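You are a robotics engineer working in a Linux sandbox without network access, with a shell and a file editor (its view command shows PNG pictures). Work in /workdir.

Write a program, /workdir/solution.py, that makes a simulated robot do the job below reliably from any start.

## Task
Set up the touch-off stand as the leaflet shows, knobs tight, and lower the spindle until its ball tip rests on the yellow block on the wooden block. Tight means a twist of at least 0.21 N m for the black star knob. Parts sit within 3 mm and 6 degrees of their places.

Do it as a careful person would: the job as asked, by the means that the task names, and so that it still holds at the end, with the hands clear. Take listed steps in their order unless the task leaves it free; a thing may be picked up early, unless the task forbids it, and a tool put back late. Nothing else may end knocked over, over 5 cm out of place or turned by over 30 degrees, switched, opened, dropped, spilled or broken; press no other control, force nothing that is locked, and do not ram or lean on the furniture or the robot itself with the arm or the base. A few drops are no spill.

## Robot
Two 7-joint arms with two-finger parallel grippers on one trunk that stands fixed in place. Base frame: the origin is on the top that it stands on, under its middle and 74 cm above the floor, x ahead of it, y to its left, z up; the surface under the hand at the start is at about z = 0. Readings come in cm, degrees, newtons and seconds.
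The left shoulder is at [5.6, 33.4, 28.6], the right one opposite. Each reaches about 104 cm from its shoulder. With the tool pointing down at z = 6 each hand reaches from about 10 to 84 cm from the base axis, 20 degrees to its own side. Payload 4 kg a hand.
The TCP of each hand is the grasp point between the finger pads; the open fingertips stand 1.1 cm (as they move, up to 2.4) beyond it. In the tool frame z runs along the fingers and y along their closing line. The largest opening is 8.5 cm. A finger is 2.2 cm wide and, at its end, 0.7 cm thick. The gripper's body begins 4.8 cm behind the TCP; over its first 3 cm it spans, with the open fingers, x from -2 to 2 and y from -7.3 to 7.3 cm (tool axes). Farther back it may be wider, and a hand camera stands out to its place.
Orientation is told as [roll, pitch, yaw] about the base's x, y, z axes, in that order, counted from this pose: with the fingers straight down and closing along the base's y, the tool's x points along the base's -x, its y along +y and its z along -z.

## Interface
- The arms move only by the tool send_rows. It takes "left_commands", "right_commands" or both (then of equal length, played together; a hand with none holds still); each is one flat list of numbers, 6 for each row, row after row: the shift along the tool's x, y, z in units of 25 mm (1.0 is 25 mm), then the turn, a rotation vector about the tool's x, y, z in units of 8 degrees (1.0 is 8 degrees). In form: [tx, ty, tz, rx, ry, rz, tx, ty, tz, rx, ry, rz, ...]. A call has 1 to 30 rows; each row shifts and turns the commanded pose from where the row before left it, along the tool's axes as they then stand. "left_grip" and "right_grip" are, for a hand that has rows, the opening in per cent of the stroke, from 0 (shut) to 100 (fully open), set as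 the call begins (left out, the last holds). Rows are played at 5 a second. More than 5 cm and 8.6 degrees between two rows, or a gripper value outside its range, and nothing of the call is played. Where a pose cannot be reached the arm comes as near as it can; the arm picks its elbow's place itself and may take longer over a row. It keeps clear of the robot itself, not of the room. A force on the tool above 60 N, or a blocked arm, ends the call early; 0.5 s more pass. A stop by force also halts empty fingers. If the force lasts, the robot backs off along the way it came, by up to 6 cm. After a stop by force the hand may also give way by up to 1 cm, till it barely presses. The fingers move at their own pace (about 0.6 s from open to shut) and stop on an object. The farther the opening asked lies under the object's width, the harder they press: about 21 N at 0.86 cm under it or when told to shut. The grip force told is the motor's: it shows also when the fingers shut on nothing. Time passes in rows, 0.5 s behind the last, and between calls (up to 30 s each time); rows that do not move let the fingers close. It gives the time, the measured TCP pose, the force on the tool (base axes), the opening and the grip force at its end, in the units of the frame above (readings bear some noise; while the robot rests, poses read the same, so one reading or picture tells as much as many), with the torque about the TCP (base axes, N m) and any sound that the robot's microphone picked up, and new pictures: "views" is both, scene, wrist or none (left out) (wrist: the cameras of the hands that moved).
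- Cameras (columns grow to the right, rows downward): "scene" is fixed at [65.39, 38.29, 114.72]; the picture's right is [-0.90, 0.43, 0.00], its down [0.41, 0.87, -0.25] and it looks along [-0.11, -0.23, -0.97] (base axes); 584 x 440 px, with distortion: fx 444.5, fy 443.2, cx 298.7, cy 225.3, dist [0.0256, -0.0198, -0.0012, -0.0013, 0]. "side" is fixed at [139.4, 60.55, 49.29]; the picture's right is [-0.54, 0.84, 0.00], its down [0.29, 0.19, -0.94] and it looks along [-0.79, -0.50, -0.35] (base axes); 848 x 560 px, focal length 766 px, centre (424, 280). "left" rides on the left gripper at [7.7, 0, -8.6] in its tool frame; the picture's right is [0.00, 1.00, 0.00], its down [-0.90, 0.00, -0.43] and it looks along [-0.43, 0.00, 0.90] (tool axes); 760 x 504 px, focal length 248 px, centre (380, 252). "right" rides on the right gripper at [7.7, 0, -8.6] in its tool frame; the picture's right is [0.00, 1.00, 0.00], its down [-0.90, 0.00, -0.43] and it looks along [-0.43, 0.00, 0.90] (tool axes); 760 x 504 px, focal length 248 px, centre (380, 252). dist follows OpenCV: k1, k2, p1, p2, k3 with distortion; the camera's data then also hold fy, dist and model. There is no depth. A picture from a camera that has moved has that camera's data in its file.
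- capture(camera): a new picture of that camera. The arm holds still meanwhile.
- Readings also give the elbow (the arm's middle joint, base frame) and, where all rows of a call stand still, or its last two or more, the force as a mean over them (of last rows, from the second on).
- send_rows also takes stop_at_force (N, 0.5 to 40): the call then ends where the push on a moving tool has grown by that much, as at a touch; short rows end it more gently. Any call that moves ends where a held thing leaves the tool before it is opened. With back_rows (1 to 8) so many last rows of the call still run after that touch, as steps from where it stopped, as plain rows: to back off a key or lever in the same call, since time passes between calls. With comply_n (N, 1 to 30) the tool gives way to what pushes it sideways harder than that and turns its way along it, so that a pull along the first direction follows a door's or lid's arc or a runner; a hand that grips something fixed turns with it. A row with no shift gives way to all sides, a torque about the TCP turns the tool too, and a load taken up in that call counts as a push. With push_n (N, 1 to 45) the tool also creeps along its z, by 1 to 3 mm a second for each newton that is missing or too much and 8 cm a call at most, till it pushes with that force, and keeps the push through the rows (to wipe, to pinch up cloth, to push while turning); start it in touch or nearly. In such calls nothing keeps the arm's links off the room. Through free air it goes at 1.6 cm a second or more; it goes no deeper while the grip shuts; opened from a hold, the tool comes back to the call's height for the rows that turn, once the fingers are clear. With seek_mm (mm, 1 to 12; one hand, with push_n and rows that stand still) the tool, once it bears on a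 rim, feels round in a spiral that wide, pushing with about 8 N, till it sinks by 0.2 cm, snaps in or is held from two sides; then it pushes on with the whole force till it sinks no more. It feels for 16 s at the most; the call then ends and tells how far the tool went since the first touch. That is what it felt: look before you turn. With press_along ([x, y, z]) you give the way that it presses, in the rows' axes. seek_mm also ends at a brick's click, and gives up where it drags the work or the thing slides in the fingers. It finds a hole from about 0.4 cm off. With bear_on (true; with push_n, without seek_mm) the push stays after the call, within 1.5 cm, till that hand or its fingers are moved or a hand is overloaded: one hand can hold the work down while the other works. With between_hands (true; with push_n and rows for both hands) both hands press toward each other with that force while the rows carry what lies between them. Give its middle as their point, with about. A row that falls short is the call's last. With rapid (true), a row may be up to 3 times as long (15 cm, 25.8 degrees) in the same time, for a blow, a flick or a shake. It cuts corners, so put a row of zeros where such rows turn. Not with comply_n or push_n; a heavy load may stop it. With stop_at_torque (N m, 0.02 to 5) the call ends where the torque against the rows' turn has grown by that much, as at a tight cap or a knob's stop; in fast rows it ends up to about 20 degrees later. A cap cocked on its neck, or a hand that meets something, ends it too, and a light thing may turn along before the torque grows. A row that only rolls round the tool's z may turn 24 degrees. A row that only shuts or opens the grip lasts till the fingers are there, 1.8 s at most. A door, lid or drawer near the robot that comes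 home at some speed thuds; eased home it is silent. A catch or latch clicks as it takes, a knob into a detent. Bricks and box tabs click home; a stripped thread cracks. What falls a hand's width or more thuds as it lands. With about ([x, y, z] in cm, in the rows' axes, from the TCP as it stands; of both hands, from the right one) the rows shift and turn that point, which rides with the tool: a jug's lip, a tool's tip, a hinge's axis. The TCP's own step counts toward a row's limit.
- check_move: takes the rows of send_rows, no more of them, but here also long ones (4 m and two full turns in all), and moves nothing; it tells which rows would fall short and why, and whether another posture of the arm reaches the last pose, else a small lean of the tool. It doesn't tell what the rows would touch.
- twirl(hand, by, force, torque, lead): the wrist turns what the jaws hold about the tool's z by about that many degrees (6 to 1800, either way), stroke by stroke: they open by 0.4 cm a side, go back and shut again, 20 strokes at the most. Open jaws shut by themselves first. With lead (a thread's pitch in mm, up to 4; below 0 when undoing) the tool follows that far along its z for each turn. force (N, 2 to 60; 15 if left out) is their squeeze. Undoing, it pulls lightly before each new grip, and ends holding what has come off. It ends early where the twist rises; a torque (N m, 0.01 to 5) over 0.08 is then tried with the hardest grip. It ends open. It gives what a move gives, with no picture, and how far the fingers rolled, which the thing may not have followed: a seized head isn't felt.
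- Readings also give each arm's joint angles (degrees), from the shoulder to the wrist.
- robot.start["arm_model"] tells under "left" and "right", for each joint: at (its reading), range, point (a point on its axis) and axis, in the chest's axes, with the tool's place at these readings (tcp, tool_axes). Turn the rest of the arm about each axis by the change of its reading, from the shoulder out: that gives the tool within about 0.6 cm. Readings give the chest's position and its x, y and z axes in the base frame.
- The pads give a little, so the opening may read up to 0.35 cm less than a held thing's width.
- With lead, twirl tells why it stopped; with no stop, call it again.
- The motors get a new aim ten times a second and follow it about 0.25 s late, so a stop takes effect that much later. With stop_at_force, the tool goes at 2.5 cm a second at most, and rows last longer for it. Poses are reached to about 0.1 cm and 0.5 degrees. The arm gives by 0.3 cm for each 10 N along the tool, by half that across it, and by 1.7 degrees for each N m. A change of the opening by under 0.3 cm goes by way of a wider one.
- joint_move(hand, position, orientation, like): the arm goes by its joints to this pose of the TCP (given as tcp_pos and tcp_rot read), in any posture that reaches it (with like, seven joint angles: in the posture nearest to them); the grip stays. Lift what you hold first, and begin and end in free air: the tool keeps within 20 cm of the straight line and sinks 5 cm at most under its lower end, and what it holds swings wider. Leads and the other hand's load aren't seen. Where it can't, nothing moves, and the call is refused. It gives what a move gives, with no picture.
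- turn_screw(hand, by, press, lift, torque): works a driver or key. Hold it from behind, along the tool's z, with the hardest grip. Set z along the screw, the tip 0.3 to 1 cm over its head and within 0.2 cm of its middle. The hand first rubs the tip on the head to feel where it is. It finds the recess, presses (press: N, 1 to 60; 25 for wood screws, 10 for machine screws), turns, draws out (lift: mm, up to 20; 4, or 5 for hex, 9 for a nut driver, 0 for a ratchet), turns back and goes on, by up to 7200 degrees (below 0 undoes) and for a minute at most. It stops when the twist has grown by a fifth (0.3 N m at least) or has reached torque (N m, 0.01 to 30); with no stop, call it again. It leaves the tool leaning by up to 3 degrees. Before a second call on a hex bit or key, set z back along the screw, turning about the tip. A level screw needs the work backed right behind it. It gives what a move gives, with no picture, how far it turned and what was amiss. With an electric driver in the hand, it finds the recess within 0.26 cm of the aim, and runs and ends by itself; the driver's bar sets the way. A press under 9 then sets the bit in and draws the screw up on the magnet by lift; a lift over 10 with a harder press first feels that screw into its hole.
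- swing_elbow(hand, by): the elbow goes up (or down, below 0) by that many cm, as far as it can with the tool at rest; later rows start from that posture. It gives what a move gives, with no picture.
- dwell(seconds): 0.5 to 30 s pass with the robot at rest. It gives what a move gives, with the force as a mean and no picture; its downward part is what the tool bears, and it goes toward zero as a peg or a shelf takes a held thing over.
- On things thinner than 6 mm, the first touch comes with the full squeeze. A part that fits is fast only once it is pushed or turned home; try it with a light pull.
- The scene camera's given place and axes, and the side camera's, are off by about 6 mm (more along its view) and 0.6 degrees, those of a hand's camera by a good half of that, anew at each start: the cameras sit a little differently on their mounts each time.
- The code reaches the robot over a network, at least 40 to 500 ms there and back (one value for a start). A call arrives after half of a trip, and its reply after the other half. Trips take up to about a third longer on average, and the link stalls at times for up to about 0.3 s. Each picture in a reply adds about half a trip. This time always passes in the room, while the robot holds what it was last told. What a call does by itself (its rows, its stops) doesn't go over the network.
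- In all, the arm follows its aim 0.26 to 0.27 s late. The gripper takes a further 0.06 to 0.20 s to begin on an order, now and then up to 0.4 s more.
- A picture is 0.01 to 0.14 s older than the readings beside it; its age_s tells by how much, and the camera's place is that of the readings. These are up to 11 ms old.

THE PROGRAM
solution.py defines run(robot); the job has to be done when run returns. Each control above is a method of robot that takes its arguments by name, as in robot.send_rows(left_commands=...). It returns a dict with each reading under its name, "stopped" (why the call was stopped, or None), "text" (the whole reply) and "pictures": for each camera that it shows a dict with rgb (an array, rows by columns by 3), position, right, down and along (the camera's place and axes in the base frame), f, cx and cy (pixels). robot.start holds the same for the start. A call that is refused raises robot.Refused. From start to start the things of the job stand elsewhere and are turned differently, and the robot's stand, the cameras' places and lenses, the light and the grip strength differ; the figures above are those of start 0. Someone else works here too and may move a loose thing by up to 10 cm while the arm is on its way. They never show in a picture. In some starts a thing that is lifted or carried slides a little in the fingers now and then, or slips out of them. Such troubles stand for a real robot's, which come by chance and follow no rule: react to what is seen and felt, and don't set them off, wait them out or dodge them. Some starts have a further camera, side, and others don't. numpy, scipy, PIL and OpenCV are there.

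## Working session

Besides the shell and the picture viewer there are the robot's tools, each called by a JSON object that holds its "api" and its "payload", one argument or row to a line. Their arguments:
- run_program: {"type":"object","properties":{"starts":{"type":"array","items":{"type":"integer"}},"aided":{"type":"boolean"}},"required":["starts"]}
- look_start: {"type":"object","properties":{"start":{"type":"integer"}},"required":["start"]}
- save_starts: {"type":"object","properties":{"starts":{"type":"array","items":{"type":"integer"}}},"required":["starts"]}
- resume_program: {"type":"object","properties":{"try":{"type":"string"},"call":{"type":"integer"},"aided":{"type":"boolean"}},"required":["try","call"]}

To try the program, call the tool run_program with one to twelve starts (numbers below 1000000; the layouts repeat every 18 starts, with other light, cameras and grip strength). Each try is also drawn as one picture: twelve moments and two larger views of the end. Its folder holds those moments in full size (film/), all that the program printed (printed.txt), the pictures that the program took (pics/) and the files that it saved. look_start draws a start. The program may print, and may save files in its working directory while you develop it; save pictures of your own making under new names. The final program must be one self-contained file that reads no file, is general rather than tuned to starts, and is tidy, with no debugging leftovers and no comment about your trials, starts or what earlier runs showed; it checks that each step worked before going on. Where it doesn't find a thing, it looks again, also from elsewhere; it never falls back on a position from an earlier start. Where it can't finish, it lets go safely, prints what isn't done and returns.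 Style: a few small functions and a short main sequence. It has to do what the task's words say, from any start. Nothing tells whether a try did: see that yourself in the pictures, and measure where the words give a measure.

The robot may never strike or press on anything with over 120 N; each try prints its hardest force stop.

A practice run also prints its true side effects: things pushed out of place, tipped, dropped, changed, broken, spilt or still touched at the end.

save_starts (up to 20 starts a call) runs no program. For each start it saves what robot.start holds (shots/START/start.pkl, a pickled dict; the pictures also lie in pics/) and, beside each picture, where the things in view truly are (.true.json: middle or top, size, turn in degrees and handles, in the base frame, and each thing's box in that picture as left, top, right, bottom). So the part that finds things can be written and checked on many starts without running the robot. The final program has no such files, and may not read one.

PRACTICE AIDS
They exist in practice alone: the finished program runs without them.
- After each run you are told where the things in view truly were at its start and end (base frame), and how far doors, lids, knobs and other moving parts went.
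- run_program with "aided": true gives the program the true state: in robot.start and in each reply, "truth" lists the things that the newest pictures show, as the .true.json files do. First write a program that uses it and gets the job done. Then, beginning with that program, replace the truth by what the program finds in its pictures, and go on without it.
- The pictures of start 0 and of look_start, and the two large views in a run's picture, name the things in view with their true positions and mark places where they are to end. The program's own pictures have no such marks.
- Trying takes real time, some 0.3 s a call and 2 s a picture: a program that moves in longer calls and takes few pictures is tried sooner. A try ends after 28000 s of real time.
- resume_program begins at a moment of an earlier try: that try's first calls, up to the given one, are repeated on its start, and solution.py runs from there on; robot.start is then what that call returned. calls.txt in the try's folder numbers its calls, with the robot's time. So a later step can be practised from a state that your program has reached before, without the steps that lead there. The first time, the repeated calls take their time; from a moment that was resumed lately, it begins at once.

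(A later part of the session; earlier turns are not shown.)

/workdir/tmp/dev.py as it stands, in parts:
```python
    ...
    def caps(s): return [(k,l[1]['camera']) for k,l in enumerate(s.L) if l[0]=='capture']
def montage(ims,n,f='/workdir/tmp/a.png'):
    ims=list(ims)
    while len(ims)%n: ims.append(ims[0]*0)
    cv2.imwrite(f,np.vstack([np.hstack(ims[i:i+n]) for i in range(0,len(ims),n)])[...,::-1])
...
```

{"api": "run_program", "payload": {
  "starts": [232,233,234,235,236,237,238,239,240,241,242,243]
}}

```text
start 232: the program ran to its end; ended at 990 s after 239 calls; force stops 0; side effects: none; picture: runs/029_start232/film.png
truly, at the start (base frame, cm): small wooden block middle [48.2, -32.6, 2.1], turned -132.0 degrees; yellow setting block middle [29.6, -22.7, 1.2], turned -111.0 degrees; blue bridge middle [28.7, -2.8, 0.8], turned 174.0 degrees; brass guide bushing middle [65.6, -21.6, 1.6], turned 99.0 degrees; bench spindle middle [65.1, -0.6, 2.1], turned 151.0 degrees; black star knob middle [96.2, 0.3, 1.2], turned 120.0 degrees; black star knob middle [55.3, 3.2, 1.2], turned -72.0 degrees; touch-off leaflet middle [54.9, 19.2, 13.3], turned -5.0 degrees
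truly, at the end (base frame, cm): small wooden block middle [59.9, -9.6, 3.5], turned 0.0 degrees; yellow setting block middle [60.0, -9.6, 6.2], turned 1.0 degrees; blue bridge middle [60.0, -9.5, 12.6], turned 180.0 degrees; brass guide bushing middle [60.0, -9.5, 12.8], turned 130.0 degrees; bench spindle middle [60.0, -9.5, 13.8], turned 174.0 degrees; black star knob middle [68.8, -9.5, 14.6], turned 27.0 degrees; black star knob middle [51.2, -9.5, 14.6], turned -71.0 degrees
the yellow block left the fingers
the yellow block did not come home
The stand is set up and the spindle rests on the block.

start 233: the program ran to its end; ended at 765 s after 191 calls; force stops 0; side effects: none; picture: runs/029_start233/film.png
truly, at the start (base frame, cm): small wooden block middle [47.5, -1.6, 2.1], turned 3.0 degrees; yellow setting block middle [58.7, 26.2, 1.2], turned -47.0 degrees; blue bridge middle [79.4, -1.1, 0.8], turned 134.0 degrees; brass guide bushing middle [20.6, 6.7, 1.6], turned -119.0 degrees; bench spindle middle [-0.1, 12.9, 1.8], turned -175.0 degrees; black star knob middle [25.8, 22.1, 1.2], turned -156.0 degrees; black star knob middle [39.8, 22.8, 1.2], turned -137.0 degrees; touch-off leaflet middle [41.2, -21.7, 13.3], turned 168.0 degrees
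truly, at the end (base frame, cm): small wooden block middle [40.1, 9.6, 3.5], turned 0.0 degrees; yellow setting block middle [40.1, 9.6, 6.2], turned 0.0 degrees; blue bridge middle [40.0, 9.5, 12.6], turned 180.0 degrees; brass guide bushing middle [40.0, 9.4, 12.8], turned -74.0 degrees; bench spindle middle [40.1, 9.4, 13.8], turned -148.0 degrees; black star knob middle [31.2, 9.5, 14.6], turned -127.0 degrees; black star knob middle [48.8, 9.5, 14.6], turned -114.0 degrees
the fingers missed the second knob
The stand is set up and the spindle rests on the block.

start 234: the program ran to its end; ended at 853 s after 227 calls; force stops 0; side effects: none; picture: runs/029_start234/film.png
truly, at the start (base frame, cm): small wooden block middle [66.4, 23.0, 2.1], turned -9.0 degrees; yellow setting block middle [89.2, 14.8, 1.2], turned 20.0 degrees; blue bridge middle [87.8, -1.0, 0.8], turned 34.0 degrees; brass guide bushing middle [30.4, -1.8, 1.6], turned 175.0 degrees; bench spindle middle [56.2, -3.8, 1.8], turned -120.0 degrees; black star knob middle [22.3, 2.2, 1.2], turned 134.0 degrees; black star knob middle [21.0, 17.7, 1.2], turned 110.0 degrees; touch-off leaflet middle [49.7, -20.5, 13.3], turned 171.0 degrees
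truly, at the end (base frame, cm): small wooden block middle [50.0, 9.5, 3.5], turned 0.0 degrees; yellow setting block middle [49.9, 9.4, 6.2], turned 0.0 degrees; blue bridge middle [50.0, 9.5, 12.6], turned 0.0 degrees; brass guide bushing middle [50.0, 9.6, 12.8], turned -79.0 degrees; bench spindle middle [50.0, 9.6, 13.8], turned -127.0 degrees; black star knob middle [41.2, 9.5, 14.6], turned 141.0 degrees; black star knob middle [58.8, 9.5, 14.6], turned 151.0 degrees
the spindle is not in its seat
The stand is set up and the spindle rests on the block.

start 235: the program ran to its end; ended at 886 s after 198 calls; force stops 0; side effects: none; picture: runs/029_start235/film.png
truly, at the start (base frame, cm): small wooden block middle [68.0, 20.1, 2.1], turned 66.0 degrees; yellow setting block middle [83.3, 27.1, 1.2], turned -65.0 degrees; blue bridge middle [85.5, 0.1, 0.8], turned -102.0 degrees; brass guide bushing middle [20.7, -10.8, 1.6], turned -16.0 degrees; bench spindle middle [48.8, 7.2, 3.2], turned 5.0 degrees; black star knob middle [16.7, 4.3, 1.2], turned -66.0 degrees; black star knob middle [23.6, 22.7, 1.2], turned 100.0 degrees; touch-off leaflet middle [54.8, -19.5, 13.3], turned -175.0 degrees
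truly, at the end (base frame, cm): small wooden block middle [50.0, 9.5, 3.5], turned 0.0 degrees; yellow setting block middle [50.1, 9.5, 6.2], turned 0.0 degrees; blue bridge middle [50.0, 9.5, 12.6], turned 180.0 degrees; brass guide bushing middle [50.0, 9.5, 12.8], turned 68.0 degrees; bench spindle middle [50.1, 9.5, 13.8], turned 45.0 degrees; black star knob middle [41.2, 9.5, 14.6], turned -51.0 degrees; black star knob middle [58.8, 9.5, 14.6], turned 125.0 degrees
The stand is set up and the spindle rests on the block.

start 236: the program ran to its end; ended at 983 s after 267 calls; force stops 0; side effects: none; picture: runs/029_start236/film.png
truly, at the start (base frame, cm): small wooden block middle [69.3, 16.1, 2.1], turned 80.0 degrees; yellow setting block middle [54.1, 21.6, 1.2], turned -165.0 degrees; blue bridge middle [88.9, 18.7, 0.8], turned -14.0 degrees; brass guide bushing middle [37.7, 22.0, 1.6], turned -171.0 degrees; bench spindle middle [59.3, -2.0, 1.8], turned 66.0 degrees; black star knob middle [30.9, 4.5, 1.2], turned 91.0 degrees; black star knob middle [17.9, 23.0, 1.2], turned 118.0 degrees; touch-off leaflet middle [47.0, -17.9, 13.3], turned 178.0 degrees
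truly, at the end (base frame, cm): small wooden block middle [49.9, 9.6, 3.5], turned 0.0 degrees; yellow setting block middle [49.9, 9.6, 6.2], turned -179.0 degrees; blue bridge middle [50.0, 9.5, 12.6], turned 0.0 degrees; brass guide bushing middle [50.0, 9.5, 12.8], turned 152.0 degrees; bench spindle middle [50.0, 9.6, 13.8], turned 143.0 degrees; black star knob middle [58.8, 9.5, 14.6], turned 172.0 degrees; black star knob middle [41.2, 9.5, 14.6], turned 65.0 degrees
the wooden block needs another grip
the second knob left the fingers
The stand is set up and the spindle rests on the block.

start 237: the program ran to its end; ended at 849 s after 219 calls; force stops 0; side effects: none; picture: runs/029_start237/film.png
truly, at the start (base frame, cm): small wooden block middle [53.7, -32.7, 2.1], turned -176.0 degrees; yellow setting block middle [54.2, 1.3, 1.2], turned -14.0 degrees; blue bridge middle [29.3, -8.9, 0.8], turned 98.0 degrees; brass guide bushing middle [58.6, -24.1, 1.6], turned -4.0 degrees; bench spindle middle [68.5, -19.2, 1.8], turned 86.0 degrees; black star knob middle [96.4, 0.3, 1.2], turned -19.0 degrees; black star knob middle [65.0, 1.2, 1.2], turned -3.0 degrees; touch-off leaflet middle [58.9, 16.7, 13.3], turned 2.0 degrees
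truly, at the end (base frame, cm): small wooden block middle [60.1, -9.5, 3.5], turned 180.0 degrees; yellow setting block middle [60.1, -9.4, 6.2], turned 0.0 degrees; blue bridge middle [60.0, -9.5, 12.6], turned 0.0 degrees; brass guide bushing middle [60.0, -9.5, 12.8], turned -14.0 degrees; bench spindle middle [59.9, -9.5, 13.8], turned 150.0 degrees; black star knob middle [68.8, -9.5, 14.6], turned 90.0 degrees; black star knob middle [51.2, -9.5, 14.6], turned 37.0 degrees
the fingers missed the second knob
the bushing did not come home
The stand is set up and the spindle rests on the block.

start 238: the program ran to its end; ended at 893 s after 211 calls; force stops 0; side effects: none; picture: runs/029_start238/film.png
truly, at the start (base frame, cm): small wooden block middle [31.0, -11.7, 2.1], turned 106.0 degrees; yellow setting block middle [24.7, 5.5, 1.2], turned 166.0 degrees; blue bridge middle [38.0, -28.0, 0.8], turned 11.0 degrees; brass guide bushing middle [93.8, 4.6, 1.6], turned 70.0 degrees; bench spindle middle [73.3, -31.6, 1.8], turned 44.0 degrees; black star knob middle [96.3, -2.9, 1.2], turned -145.0 degrees; black star knob middle [65.7, -20.3, 1.2], turned -151.0 degrees; touch-off leaflet middle [55.4, 19.1, 13.3], turned 17.0 degrees
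truly, at the end (base frame, cm): small wooden block middle [60.0, -9.5, 3.5], turned -180.0 degrees; yellow setting block middle [60.1, -9.5, 6.2], turned -179.0 degrees; blue bridge middle [60.0, -9.5, 12.6], turned 0.0 degrees; brass guide bushing middle [60.0, -9.5, 12.8], turned 80.0 degrees; bench spindle middle [60.0, -9.4, 13.8], turned 137.0 degrees; black star knob middle [68.8, -9.5, 14.6], turned -96.0 degrees; black star knob middle [51.2, -9.5, 14.6], turned -114.0 degrees
the bushing left the fingers
The stand is set up and the spindle rests on the block.

start 239: the program ran to its end; ended at 848 s after 230 calls; force stops 0; side effects: none; picture: runs/029_start239/film.png
truly, at the start (base frame, cm): small wooden block middle [34.3, -23.3, 2.1], turned -157.0 degrees; yellow setting block middle [24.6, -33.3, 1.2], turned -11.0 degrees; blue bridge middle [18.9, -7.2, 0.8], turned 2.0 degrees; brass guide bushing middle [64.2, 1.7, 1.6], turned -126.0 degrees; bench spindle middle [52.4, -22.1, 1.8], turned 60.0 degrees; black star knob middle [74.2, 0.2, 1.2], turned -159.0 degrees; black star knob middle [94.2, -7.2, 1.2], turned -51.0 degrees; touch-off leaflet middle [44.4, 21.2, 13.3], turned 4.0 degrees
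truly, at the end (base frame, cm): small wooden block middle [50.1, -9.4, 3.5], turned 180.0 degrees; yellow setting block middle [50.1, -9.4, 6.2], turned 1.0 degrees; blue bridge middle [50.0, -9.5, 12.6], turned 0.0 degrees; brass guide bushing middle [50.0, -9.5, 12.8], turned -89.0 degrees; bench spindle middle [50.0, -9.6, 13.8], turned 59.0 degrees; black star knob middle [58.8, -9.5, 14.6], turned -160.0 degrees; black star knob middle [41.2, -9.5, 14.6], turned 23.0 degrees
the first knob left the fingers
the second knob left the fingers
The stand is set up and the spindle rests on the block.

start 240: the program ran to its end; ended at 768 s after 200 calls; force stops 0; side effects: none; picture: runs/029_start240/film.png
truly, at the start (base frame, cm): small wooden block middle [52.4, -22.2, 2.1], turned 168.0 degrees; yellow setting block middle [38.4, -21.4, 1.2], turned -90.0 degrees; blue bridge middle [22.9, -23.6, 0.8], turned -106.0 degrees; brass guide bushing middle [40.7, -5.8, 1.6], turned -32.0 degrees; bench spindle middle [76.7, -1.6, 1.8], turned -147.0 degrees; black star knob middle [72.9, -22.1, 1.2], turned 172.0 degrees; black star knob middle [63.5, -22.0, 1.2], turned -31.0 degrees; touch-off leaflet middle [53.0, 17.4, 13.3], turned -1.0 degrees
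truly, at the end (base frame, cm): small wooden block middle [60.1, -9.5, 3.5], turned -180.0 degrees; yellow setting block middle [60.1, -9.5, 6.2], turned 0.0 degrees; blue bridge middle [60.0, -9.5, 12.6], turned 180.0 degrees; brass guide bushing middle [59.9, -9.5, 12.8], turned -68.0 degrees; bench spindle middle [59.9, -9.5, 13.8], turned 168.0 degrees; black star knob middle [51.2, -9.5, 14.6], turned -129.0 degrees; black star knob middle [68.8, -9.5, 14.6], turned -25.0 degrees
the hand met something over the bridge
the bridge needs another grip
the spindle left the fingers
The stand is set up and the spindle rests on the block.

start 241: the program ran to its end; ended at 809 s after 212 calls; force stops 0; side effects: none; picture: runs/029_start241/film.png
truly, at the start (base frame, cm): small wooden block middle [67.4, 18.6, 2.1], turned -100.0 degrees; yellow setting block middle [70.0, 32.8, 1.2], turned 139.0 degrees; blue bridge middle [90.6, 4.0, 0.8], turned 130.0 degrees; brass guide bushing middle [19.2, -0.9, 1.6], turned 118.0 degrees; bench spindle middle [54.6, 20.1, 1.8], turned 146.0 degrees; black star knob middle [16.0, 13.4, 1.2], turned 85.0 degrees; black star knob middle [39.4, -0.5, 1.2], turned -14.0 degrees; touch-off leaflet middle [56.3, -14.2, 13.3], turned 179.0 degrees
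truly, at the end (base frame, cm): small wooden block middle [50.0, 9.5, 3.5], turned -180.0 degrees; yellow setting block middle [50.0, 9.5, 6.2], turned -180.0 degrees; blue bridge middle [50.0, 9.5, 12.6], turned -180.0 degrees; brass guide bushing middle [50.0, 9.5, 12.8], turned 52.0 degrees; bench spindle middle [50.0, 9.4, 13.8], turned 132.0 degrees; black star knob middle [41.2, 9.5, 14.6], turned 95.0 degrees; black star knob middle [58.8, 9.5, 14.6], turned 27.0 degrees
the fingers missed the spindle
the bridge needs another grip
the bridge needs another grip
The stand is set up and the spindle rests on the block.

start 242: the program ran to its end; ended at 1079 s after 266 calls; force stops 0; side effects: none; picture: runs/029_start242/film.png
truly, at the start (base frame, cm): small wooden block middle [68.1, -22.8, 2.1], turned 4.0 degrees; yellow setting block middle [22.2, -18.6, 1.2], turned -1.0 degrees; blue bridge middle [37.8, -15.3, 0.8], turned 123.0 degrees; brass guide bushing middle [92.3, -6.5, 1.6], turned 163.0 degrees; bench spindle middle [62.1, 6.0, 1.8], turned 65.0 degrees; black star knob middle [83.7, -4.2, 1.2], turned 34.0 degrees; black star knob middle [67.0, 7.2, 1.5], turned -152.0 degrees; touch-off leaflet middle [64.2, 19.1, 13.3], turned -9.0 degrees
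truly, at the end (base frame, cm): small wooden block middle [60.0, -9.5, 3.5], turned 0.0 degrees; yellow setting block middle [60.0, -9.6, 6.2], turned -179.0 degrees; blue bridge middle [60.0, -9.5, 12.6], turned 180.0 degrees; brass guide bushing middle [60.0, -9.5, 12.8], turned 148.0 degrees; bench spindle middle [60.0, -9.4, 13.8], turned 107.0 degrees; black star knob middle [51.2, -9.5, 14.6], turned -25.0 degrees; black star knob middle [68.8, -9.5, 14.6], turned -100.0 degrees
The stand is set up and the spindle rests on the block.

start 243: the program ran to its end; ended at 754 s after 172 calls; force stops 0; side effects: none; picture: runs/029_start243/film.png
truly, at the start (base frame, cm): small wooden block middle [35.5, 52.1, 2.1], turned -149.0 degrees; yellow setting block middle [16.3, 43.1, 1.2], turned -134.0 degrees; blue bridge middle [27.4, 28.1, 0.8], turned -164.0 degrees; brass guide bushing middle [9.7, -4.2, 1.6], turned -166.0 degrees; bench spindle middle [38.2, 1.6, 1.8], turned -141.0 degrees; black star knob middle [28.6, -15.9, 1.2], turned -147.0 degrees; black star knob middle [34.2, -22.9, 1.2], turned -142.0 degrees; touch-off leaflet middle [55.7, 7.8, 13.3], turned -82.0 degrees
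truly, at the end (base frame, cm): small wooden block middle [25.5, 5.0, 3.5], turned 90.0 degrees; yellow setting block middle [25.5, 5.0, 6.2], turned -90.0 degrees; blue bridge middle [25.5, 5.0, 12.6], turned -90.0 degrees; brass guide bushing middle [25.5, 5.0, 12.8], turned -178.0 degrees; bench spindle middle [25.5, 5.0, 13.8], turned -119.0 degrees; black star knob middle [25.5, 13.8, 14.6], turned -142.0 degrees; black star knob middle [25.5, -3.8, 14.6], turned -98.0 degrees
The stand is set up and the spindle rests on the block.
```

```bash
cd /workdir; cmp solution.py tmp/bak/final_029.py && cmp solution.py runs/029_start243/solution.py && echo same; python3 - <<'E'
import cv2,numpy as np
ims=[]
for s in range(232,244):
    im=cv2.imread(f'runs/029_start{s}/film.png'); h=im.shape[0]
    t=im[400:600,960:1280]; t=cv2.resize(t,(480,300),interpolation=cv2.INTER_CUBIC); cv2.putText(t,str(s),(400,22),0,.7,(0,255,255),2); ims.append(t)
cv2.imwrite('tmp/a.png',np.vstack([np.hstack(ims[i:i+4]) for i in range(0,12,4)]))
E
ls runs/029_start234/film; cat runs/029_start234/printed.txt; ls runs/029_start234/pics/*.png | sed 's/.*\///' | tail -22 | tr '\n' ' '; tail -50 runs/029_start234/calls.txt | tr '\n' ';'
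```

```text
same
00_0s.png
01_30s.png
02_65s.png
03_92s.png
04_119s.png
05_143s.png
06_185s.png
07_219s.png
08_327s.png
09_558s.png
10_707s.png
11_853s.png
the spindle is not in its seat
The stand is set up and the spindle rests on the block.
130_right.png 140_right.png 158_left.png 168_left.png 184_left.png 194_left.png 202_left.png 206_right.png 217_right.png 222_right.png 226_right.png 229_right.png 232_right.png 233_right.png 234_left.png 235_right.png 236_scene.png 237_side.png 240_right.png 244_right.png 255_right.png 263_right.png 178 751.6 s joint_move;179 754.2 s joint_move;180 754.3 s capture;181 759.0 s send_rows;182 760.4 s send_rows;183 761.8 s send_rows;184 767.7 s send_rows;185 767.8 s capture;186 772.6 s send_rows;187 773.6 s send_rows;188 778.5 s send_rows;189 778.6 s capture;190 782.0 s joint_move;191 783.0 s send_rows;192 783.1 s capture;193 785.7 s joint_move;194 786.5 s send_rows;195 786.6 s capture;196 786.8 s capture;197 787.3 s capture;198 787.5 s capture;199 787.7 s capture;200 787.9 s capture;201 792.6 s joint_move;202 793.5 s send_rows;203 793.6 s capture;204 799.1 s joint_move;205 804.1 s joint_move;206 804.9 s send_rows;207 805.0 s capture;208 806.8 s send_rows;209 808.1 s send_rows;210 811.5 s send_rows;211 812.9 s send_rows;212 814.4 s send_rows;213 816.1 s send_rows;214 819.9 s send_rows;215 822.0 s joint_move;216 824.7 s joint_move;217 826.3 s joint_move;218 826.4 s capture;219 829.5 s send_rows;220 830.9 s send_rows;221 832.3 s send_rows;222 839.1 s send_rows;223 840.3 s send_rows;224 845.1 s send_rows;225 845.2 s capture;226 850.9 s joint_move;227 852.9 s joint_move;
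```

View /workdir/tmp/a.png

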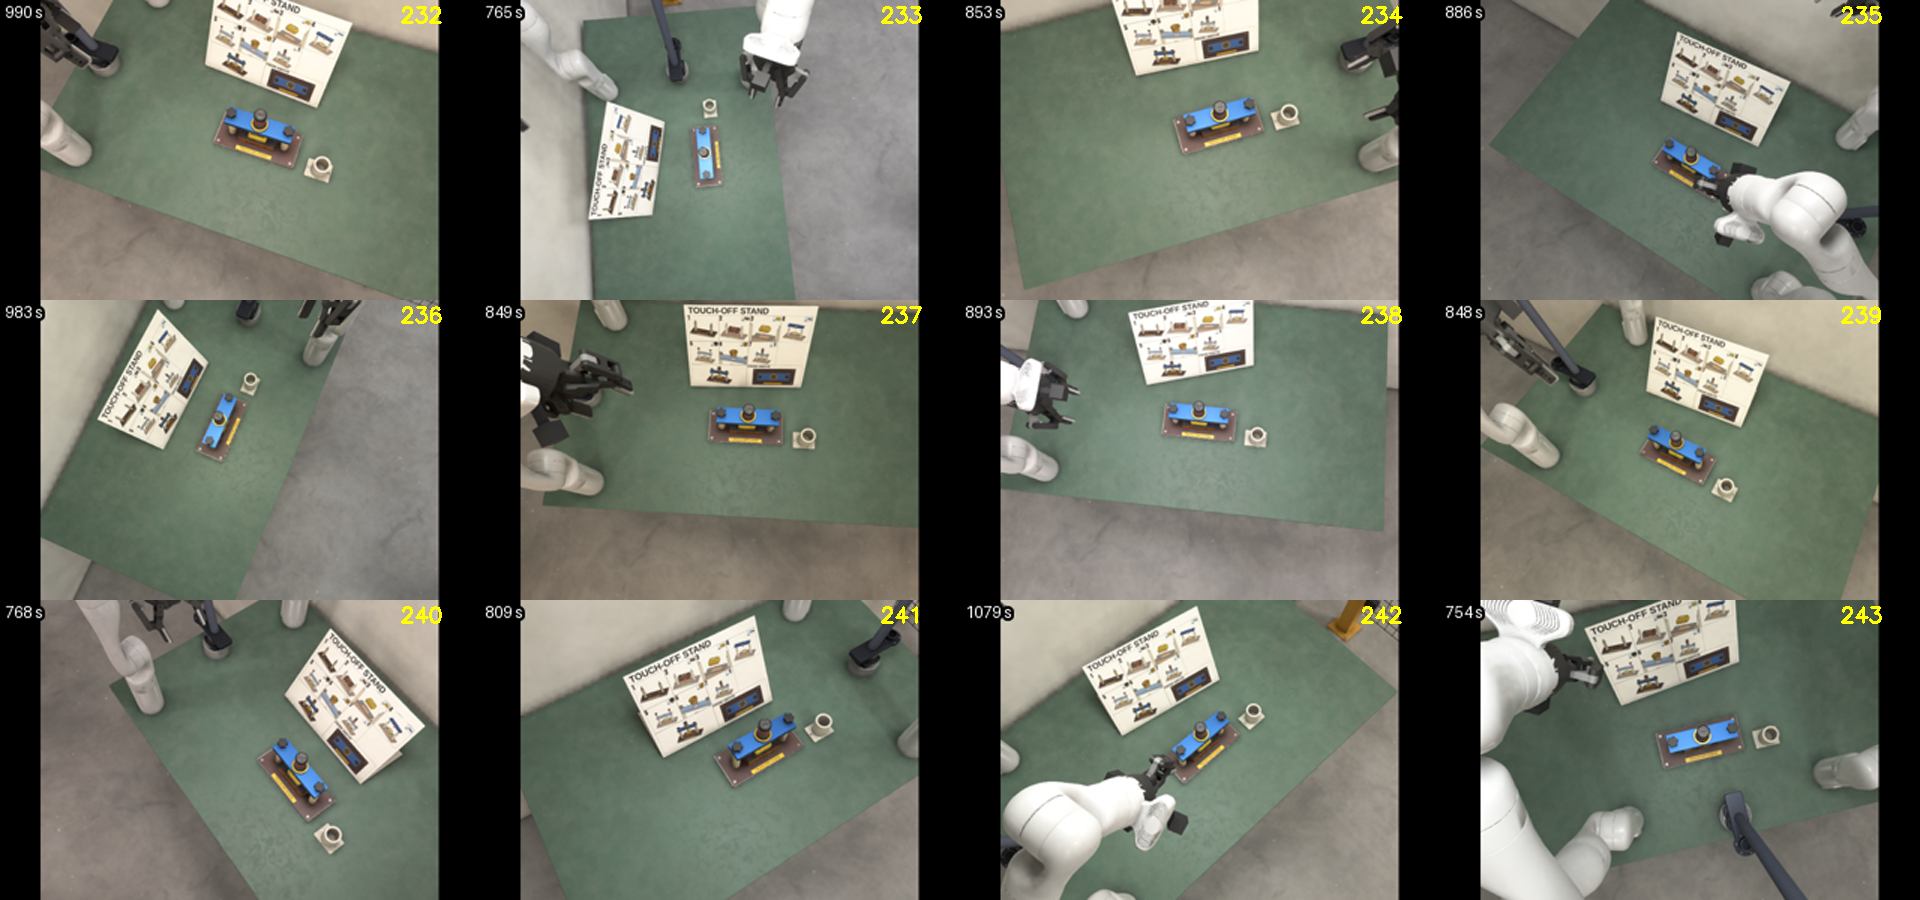

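```bash
cd /workdir; python3 - <<'E'
import cv2,numpy as np,glob
ims=[]
for n in '222_right 226_right 229_right 232_right 244_right 263_right'.split():
    im=cv2.imread(f'runs/029_start234/pics/{n}.png'); im=cv2.resize(im,(608,403)); cv2.putText(im,'234 '+n,(5,20),0,.6,(0,255,255),2); ims.append(im)
cv2.imwrite('tmp/a.png',np.vstack([np.hstack(ims[i:i+3]) for i in range(0,6,3)]))
E
grep -nE "open\(|pickle|truth|trial|earlier|TODO|debug|time\.sleep|imwrite" solution.py; grep -n "print(" solution.py; awk 'length>120' solution.py | wc -l; python3 -m pyflakes solution.py 2>&1 | head -3; for s in $(seq 232 243); do echo $s $(grep -c "left the fingers" runs/029_start$s/printed.txt) $(grep -c "missed" runs/029_start$s/printed.txt) $(grep -c "come home\|not in its seat" runs/029_start$s/printed.txt); done | tr '\n' ';'
```

```text
1263:    found, trials = [(max(0.12, merit), part.pose)], [(0, 0, 0.3, 0.06), (0, 0.3, 0.3, 0.14)]
1265:        trials += [(angle, 0.5, 0.5, 0.13 + abs(angle) / 1500) for angle in range(-75, 76, 15)]
1266:    for angle, aside, down, doubt in trials:
1502:            print(trouble)
1540:    print("Not in place: " + ", ".join(undone) if undone else "The stand is set up and the spindle rests on the block.")
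0
python3.13: No module named pyflakes
232 1 0 1;233 0 1 0;234 0 0 1;235 0 0 0;236 1 0 0;237 0 1 1;238 1 0 0;239 2 0 0;240 1 0 0;241 0 1 0;242 0 0 0;243 0 0 0;
```

View /workdir/tmp/a.png

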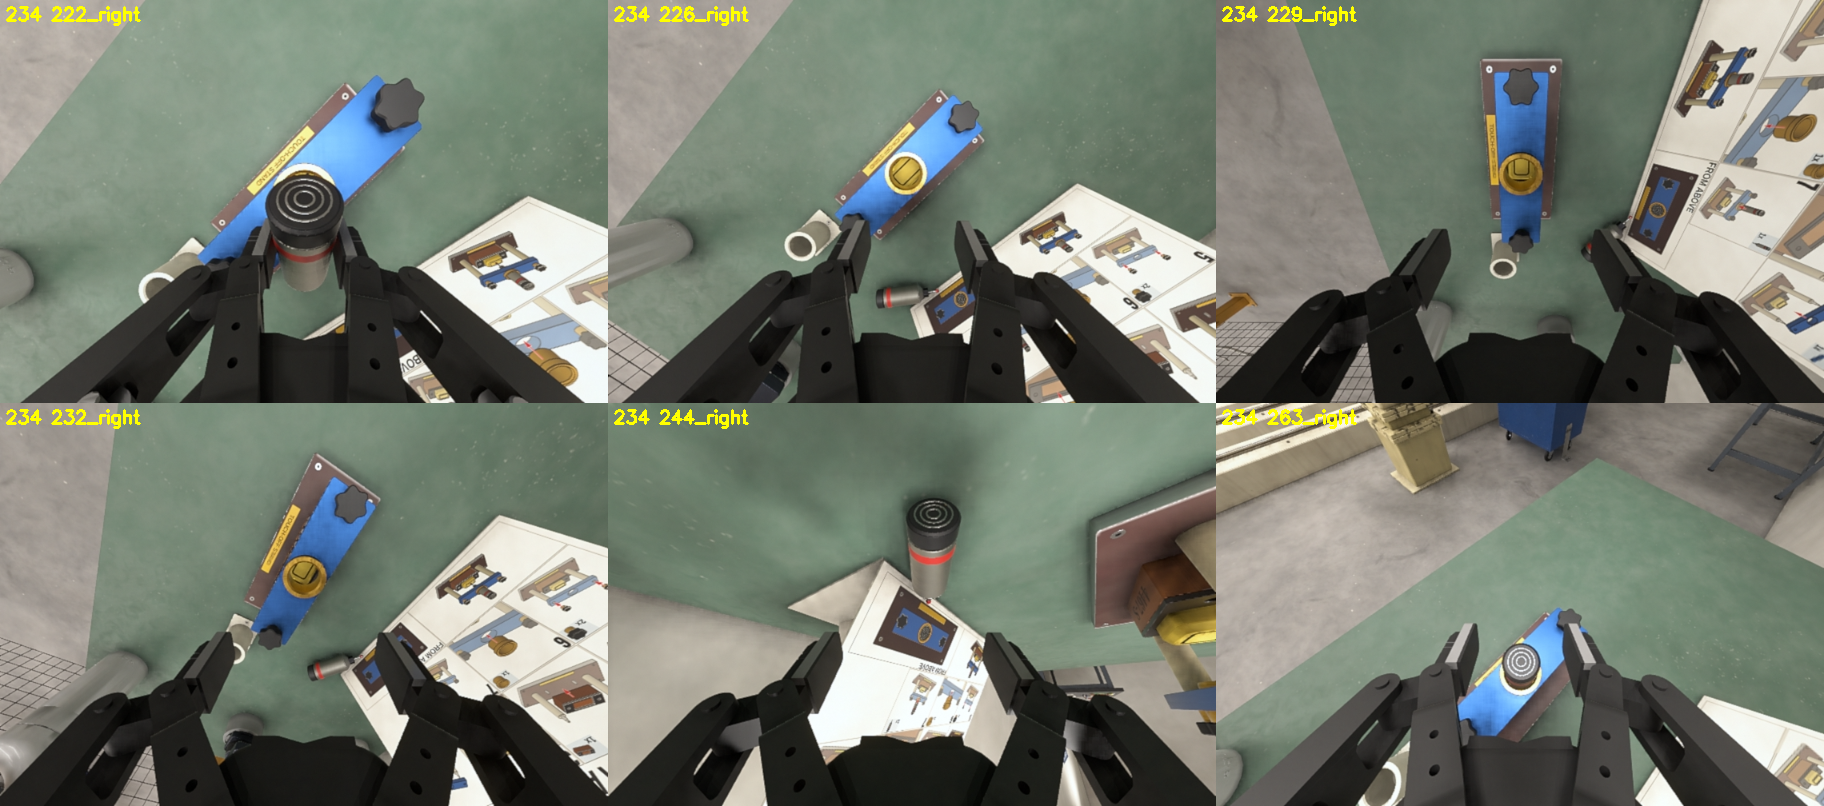

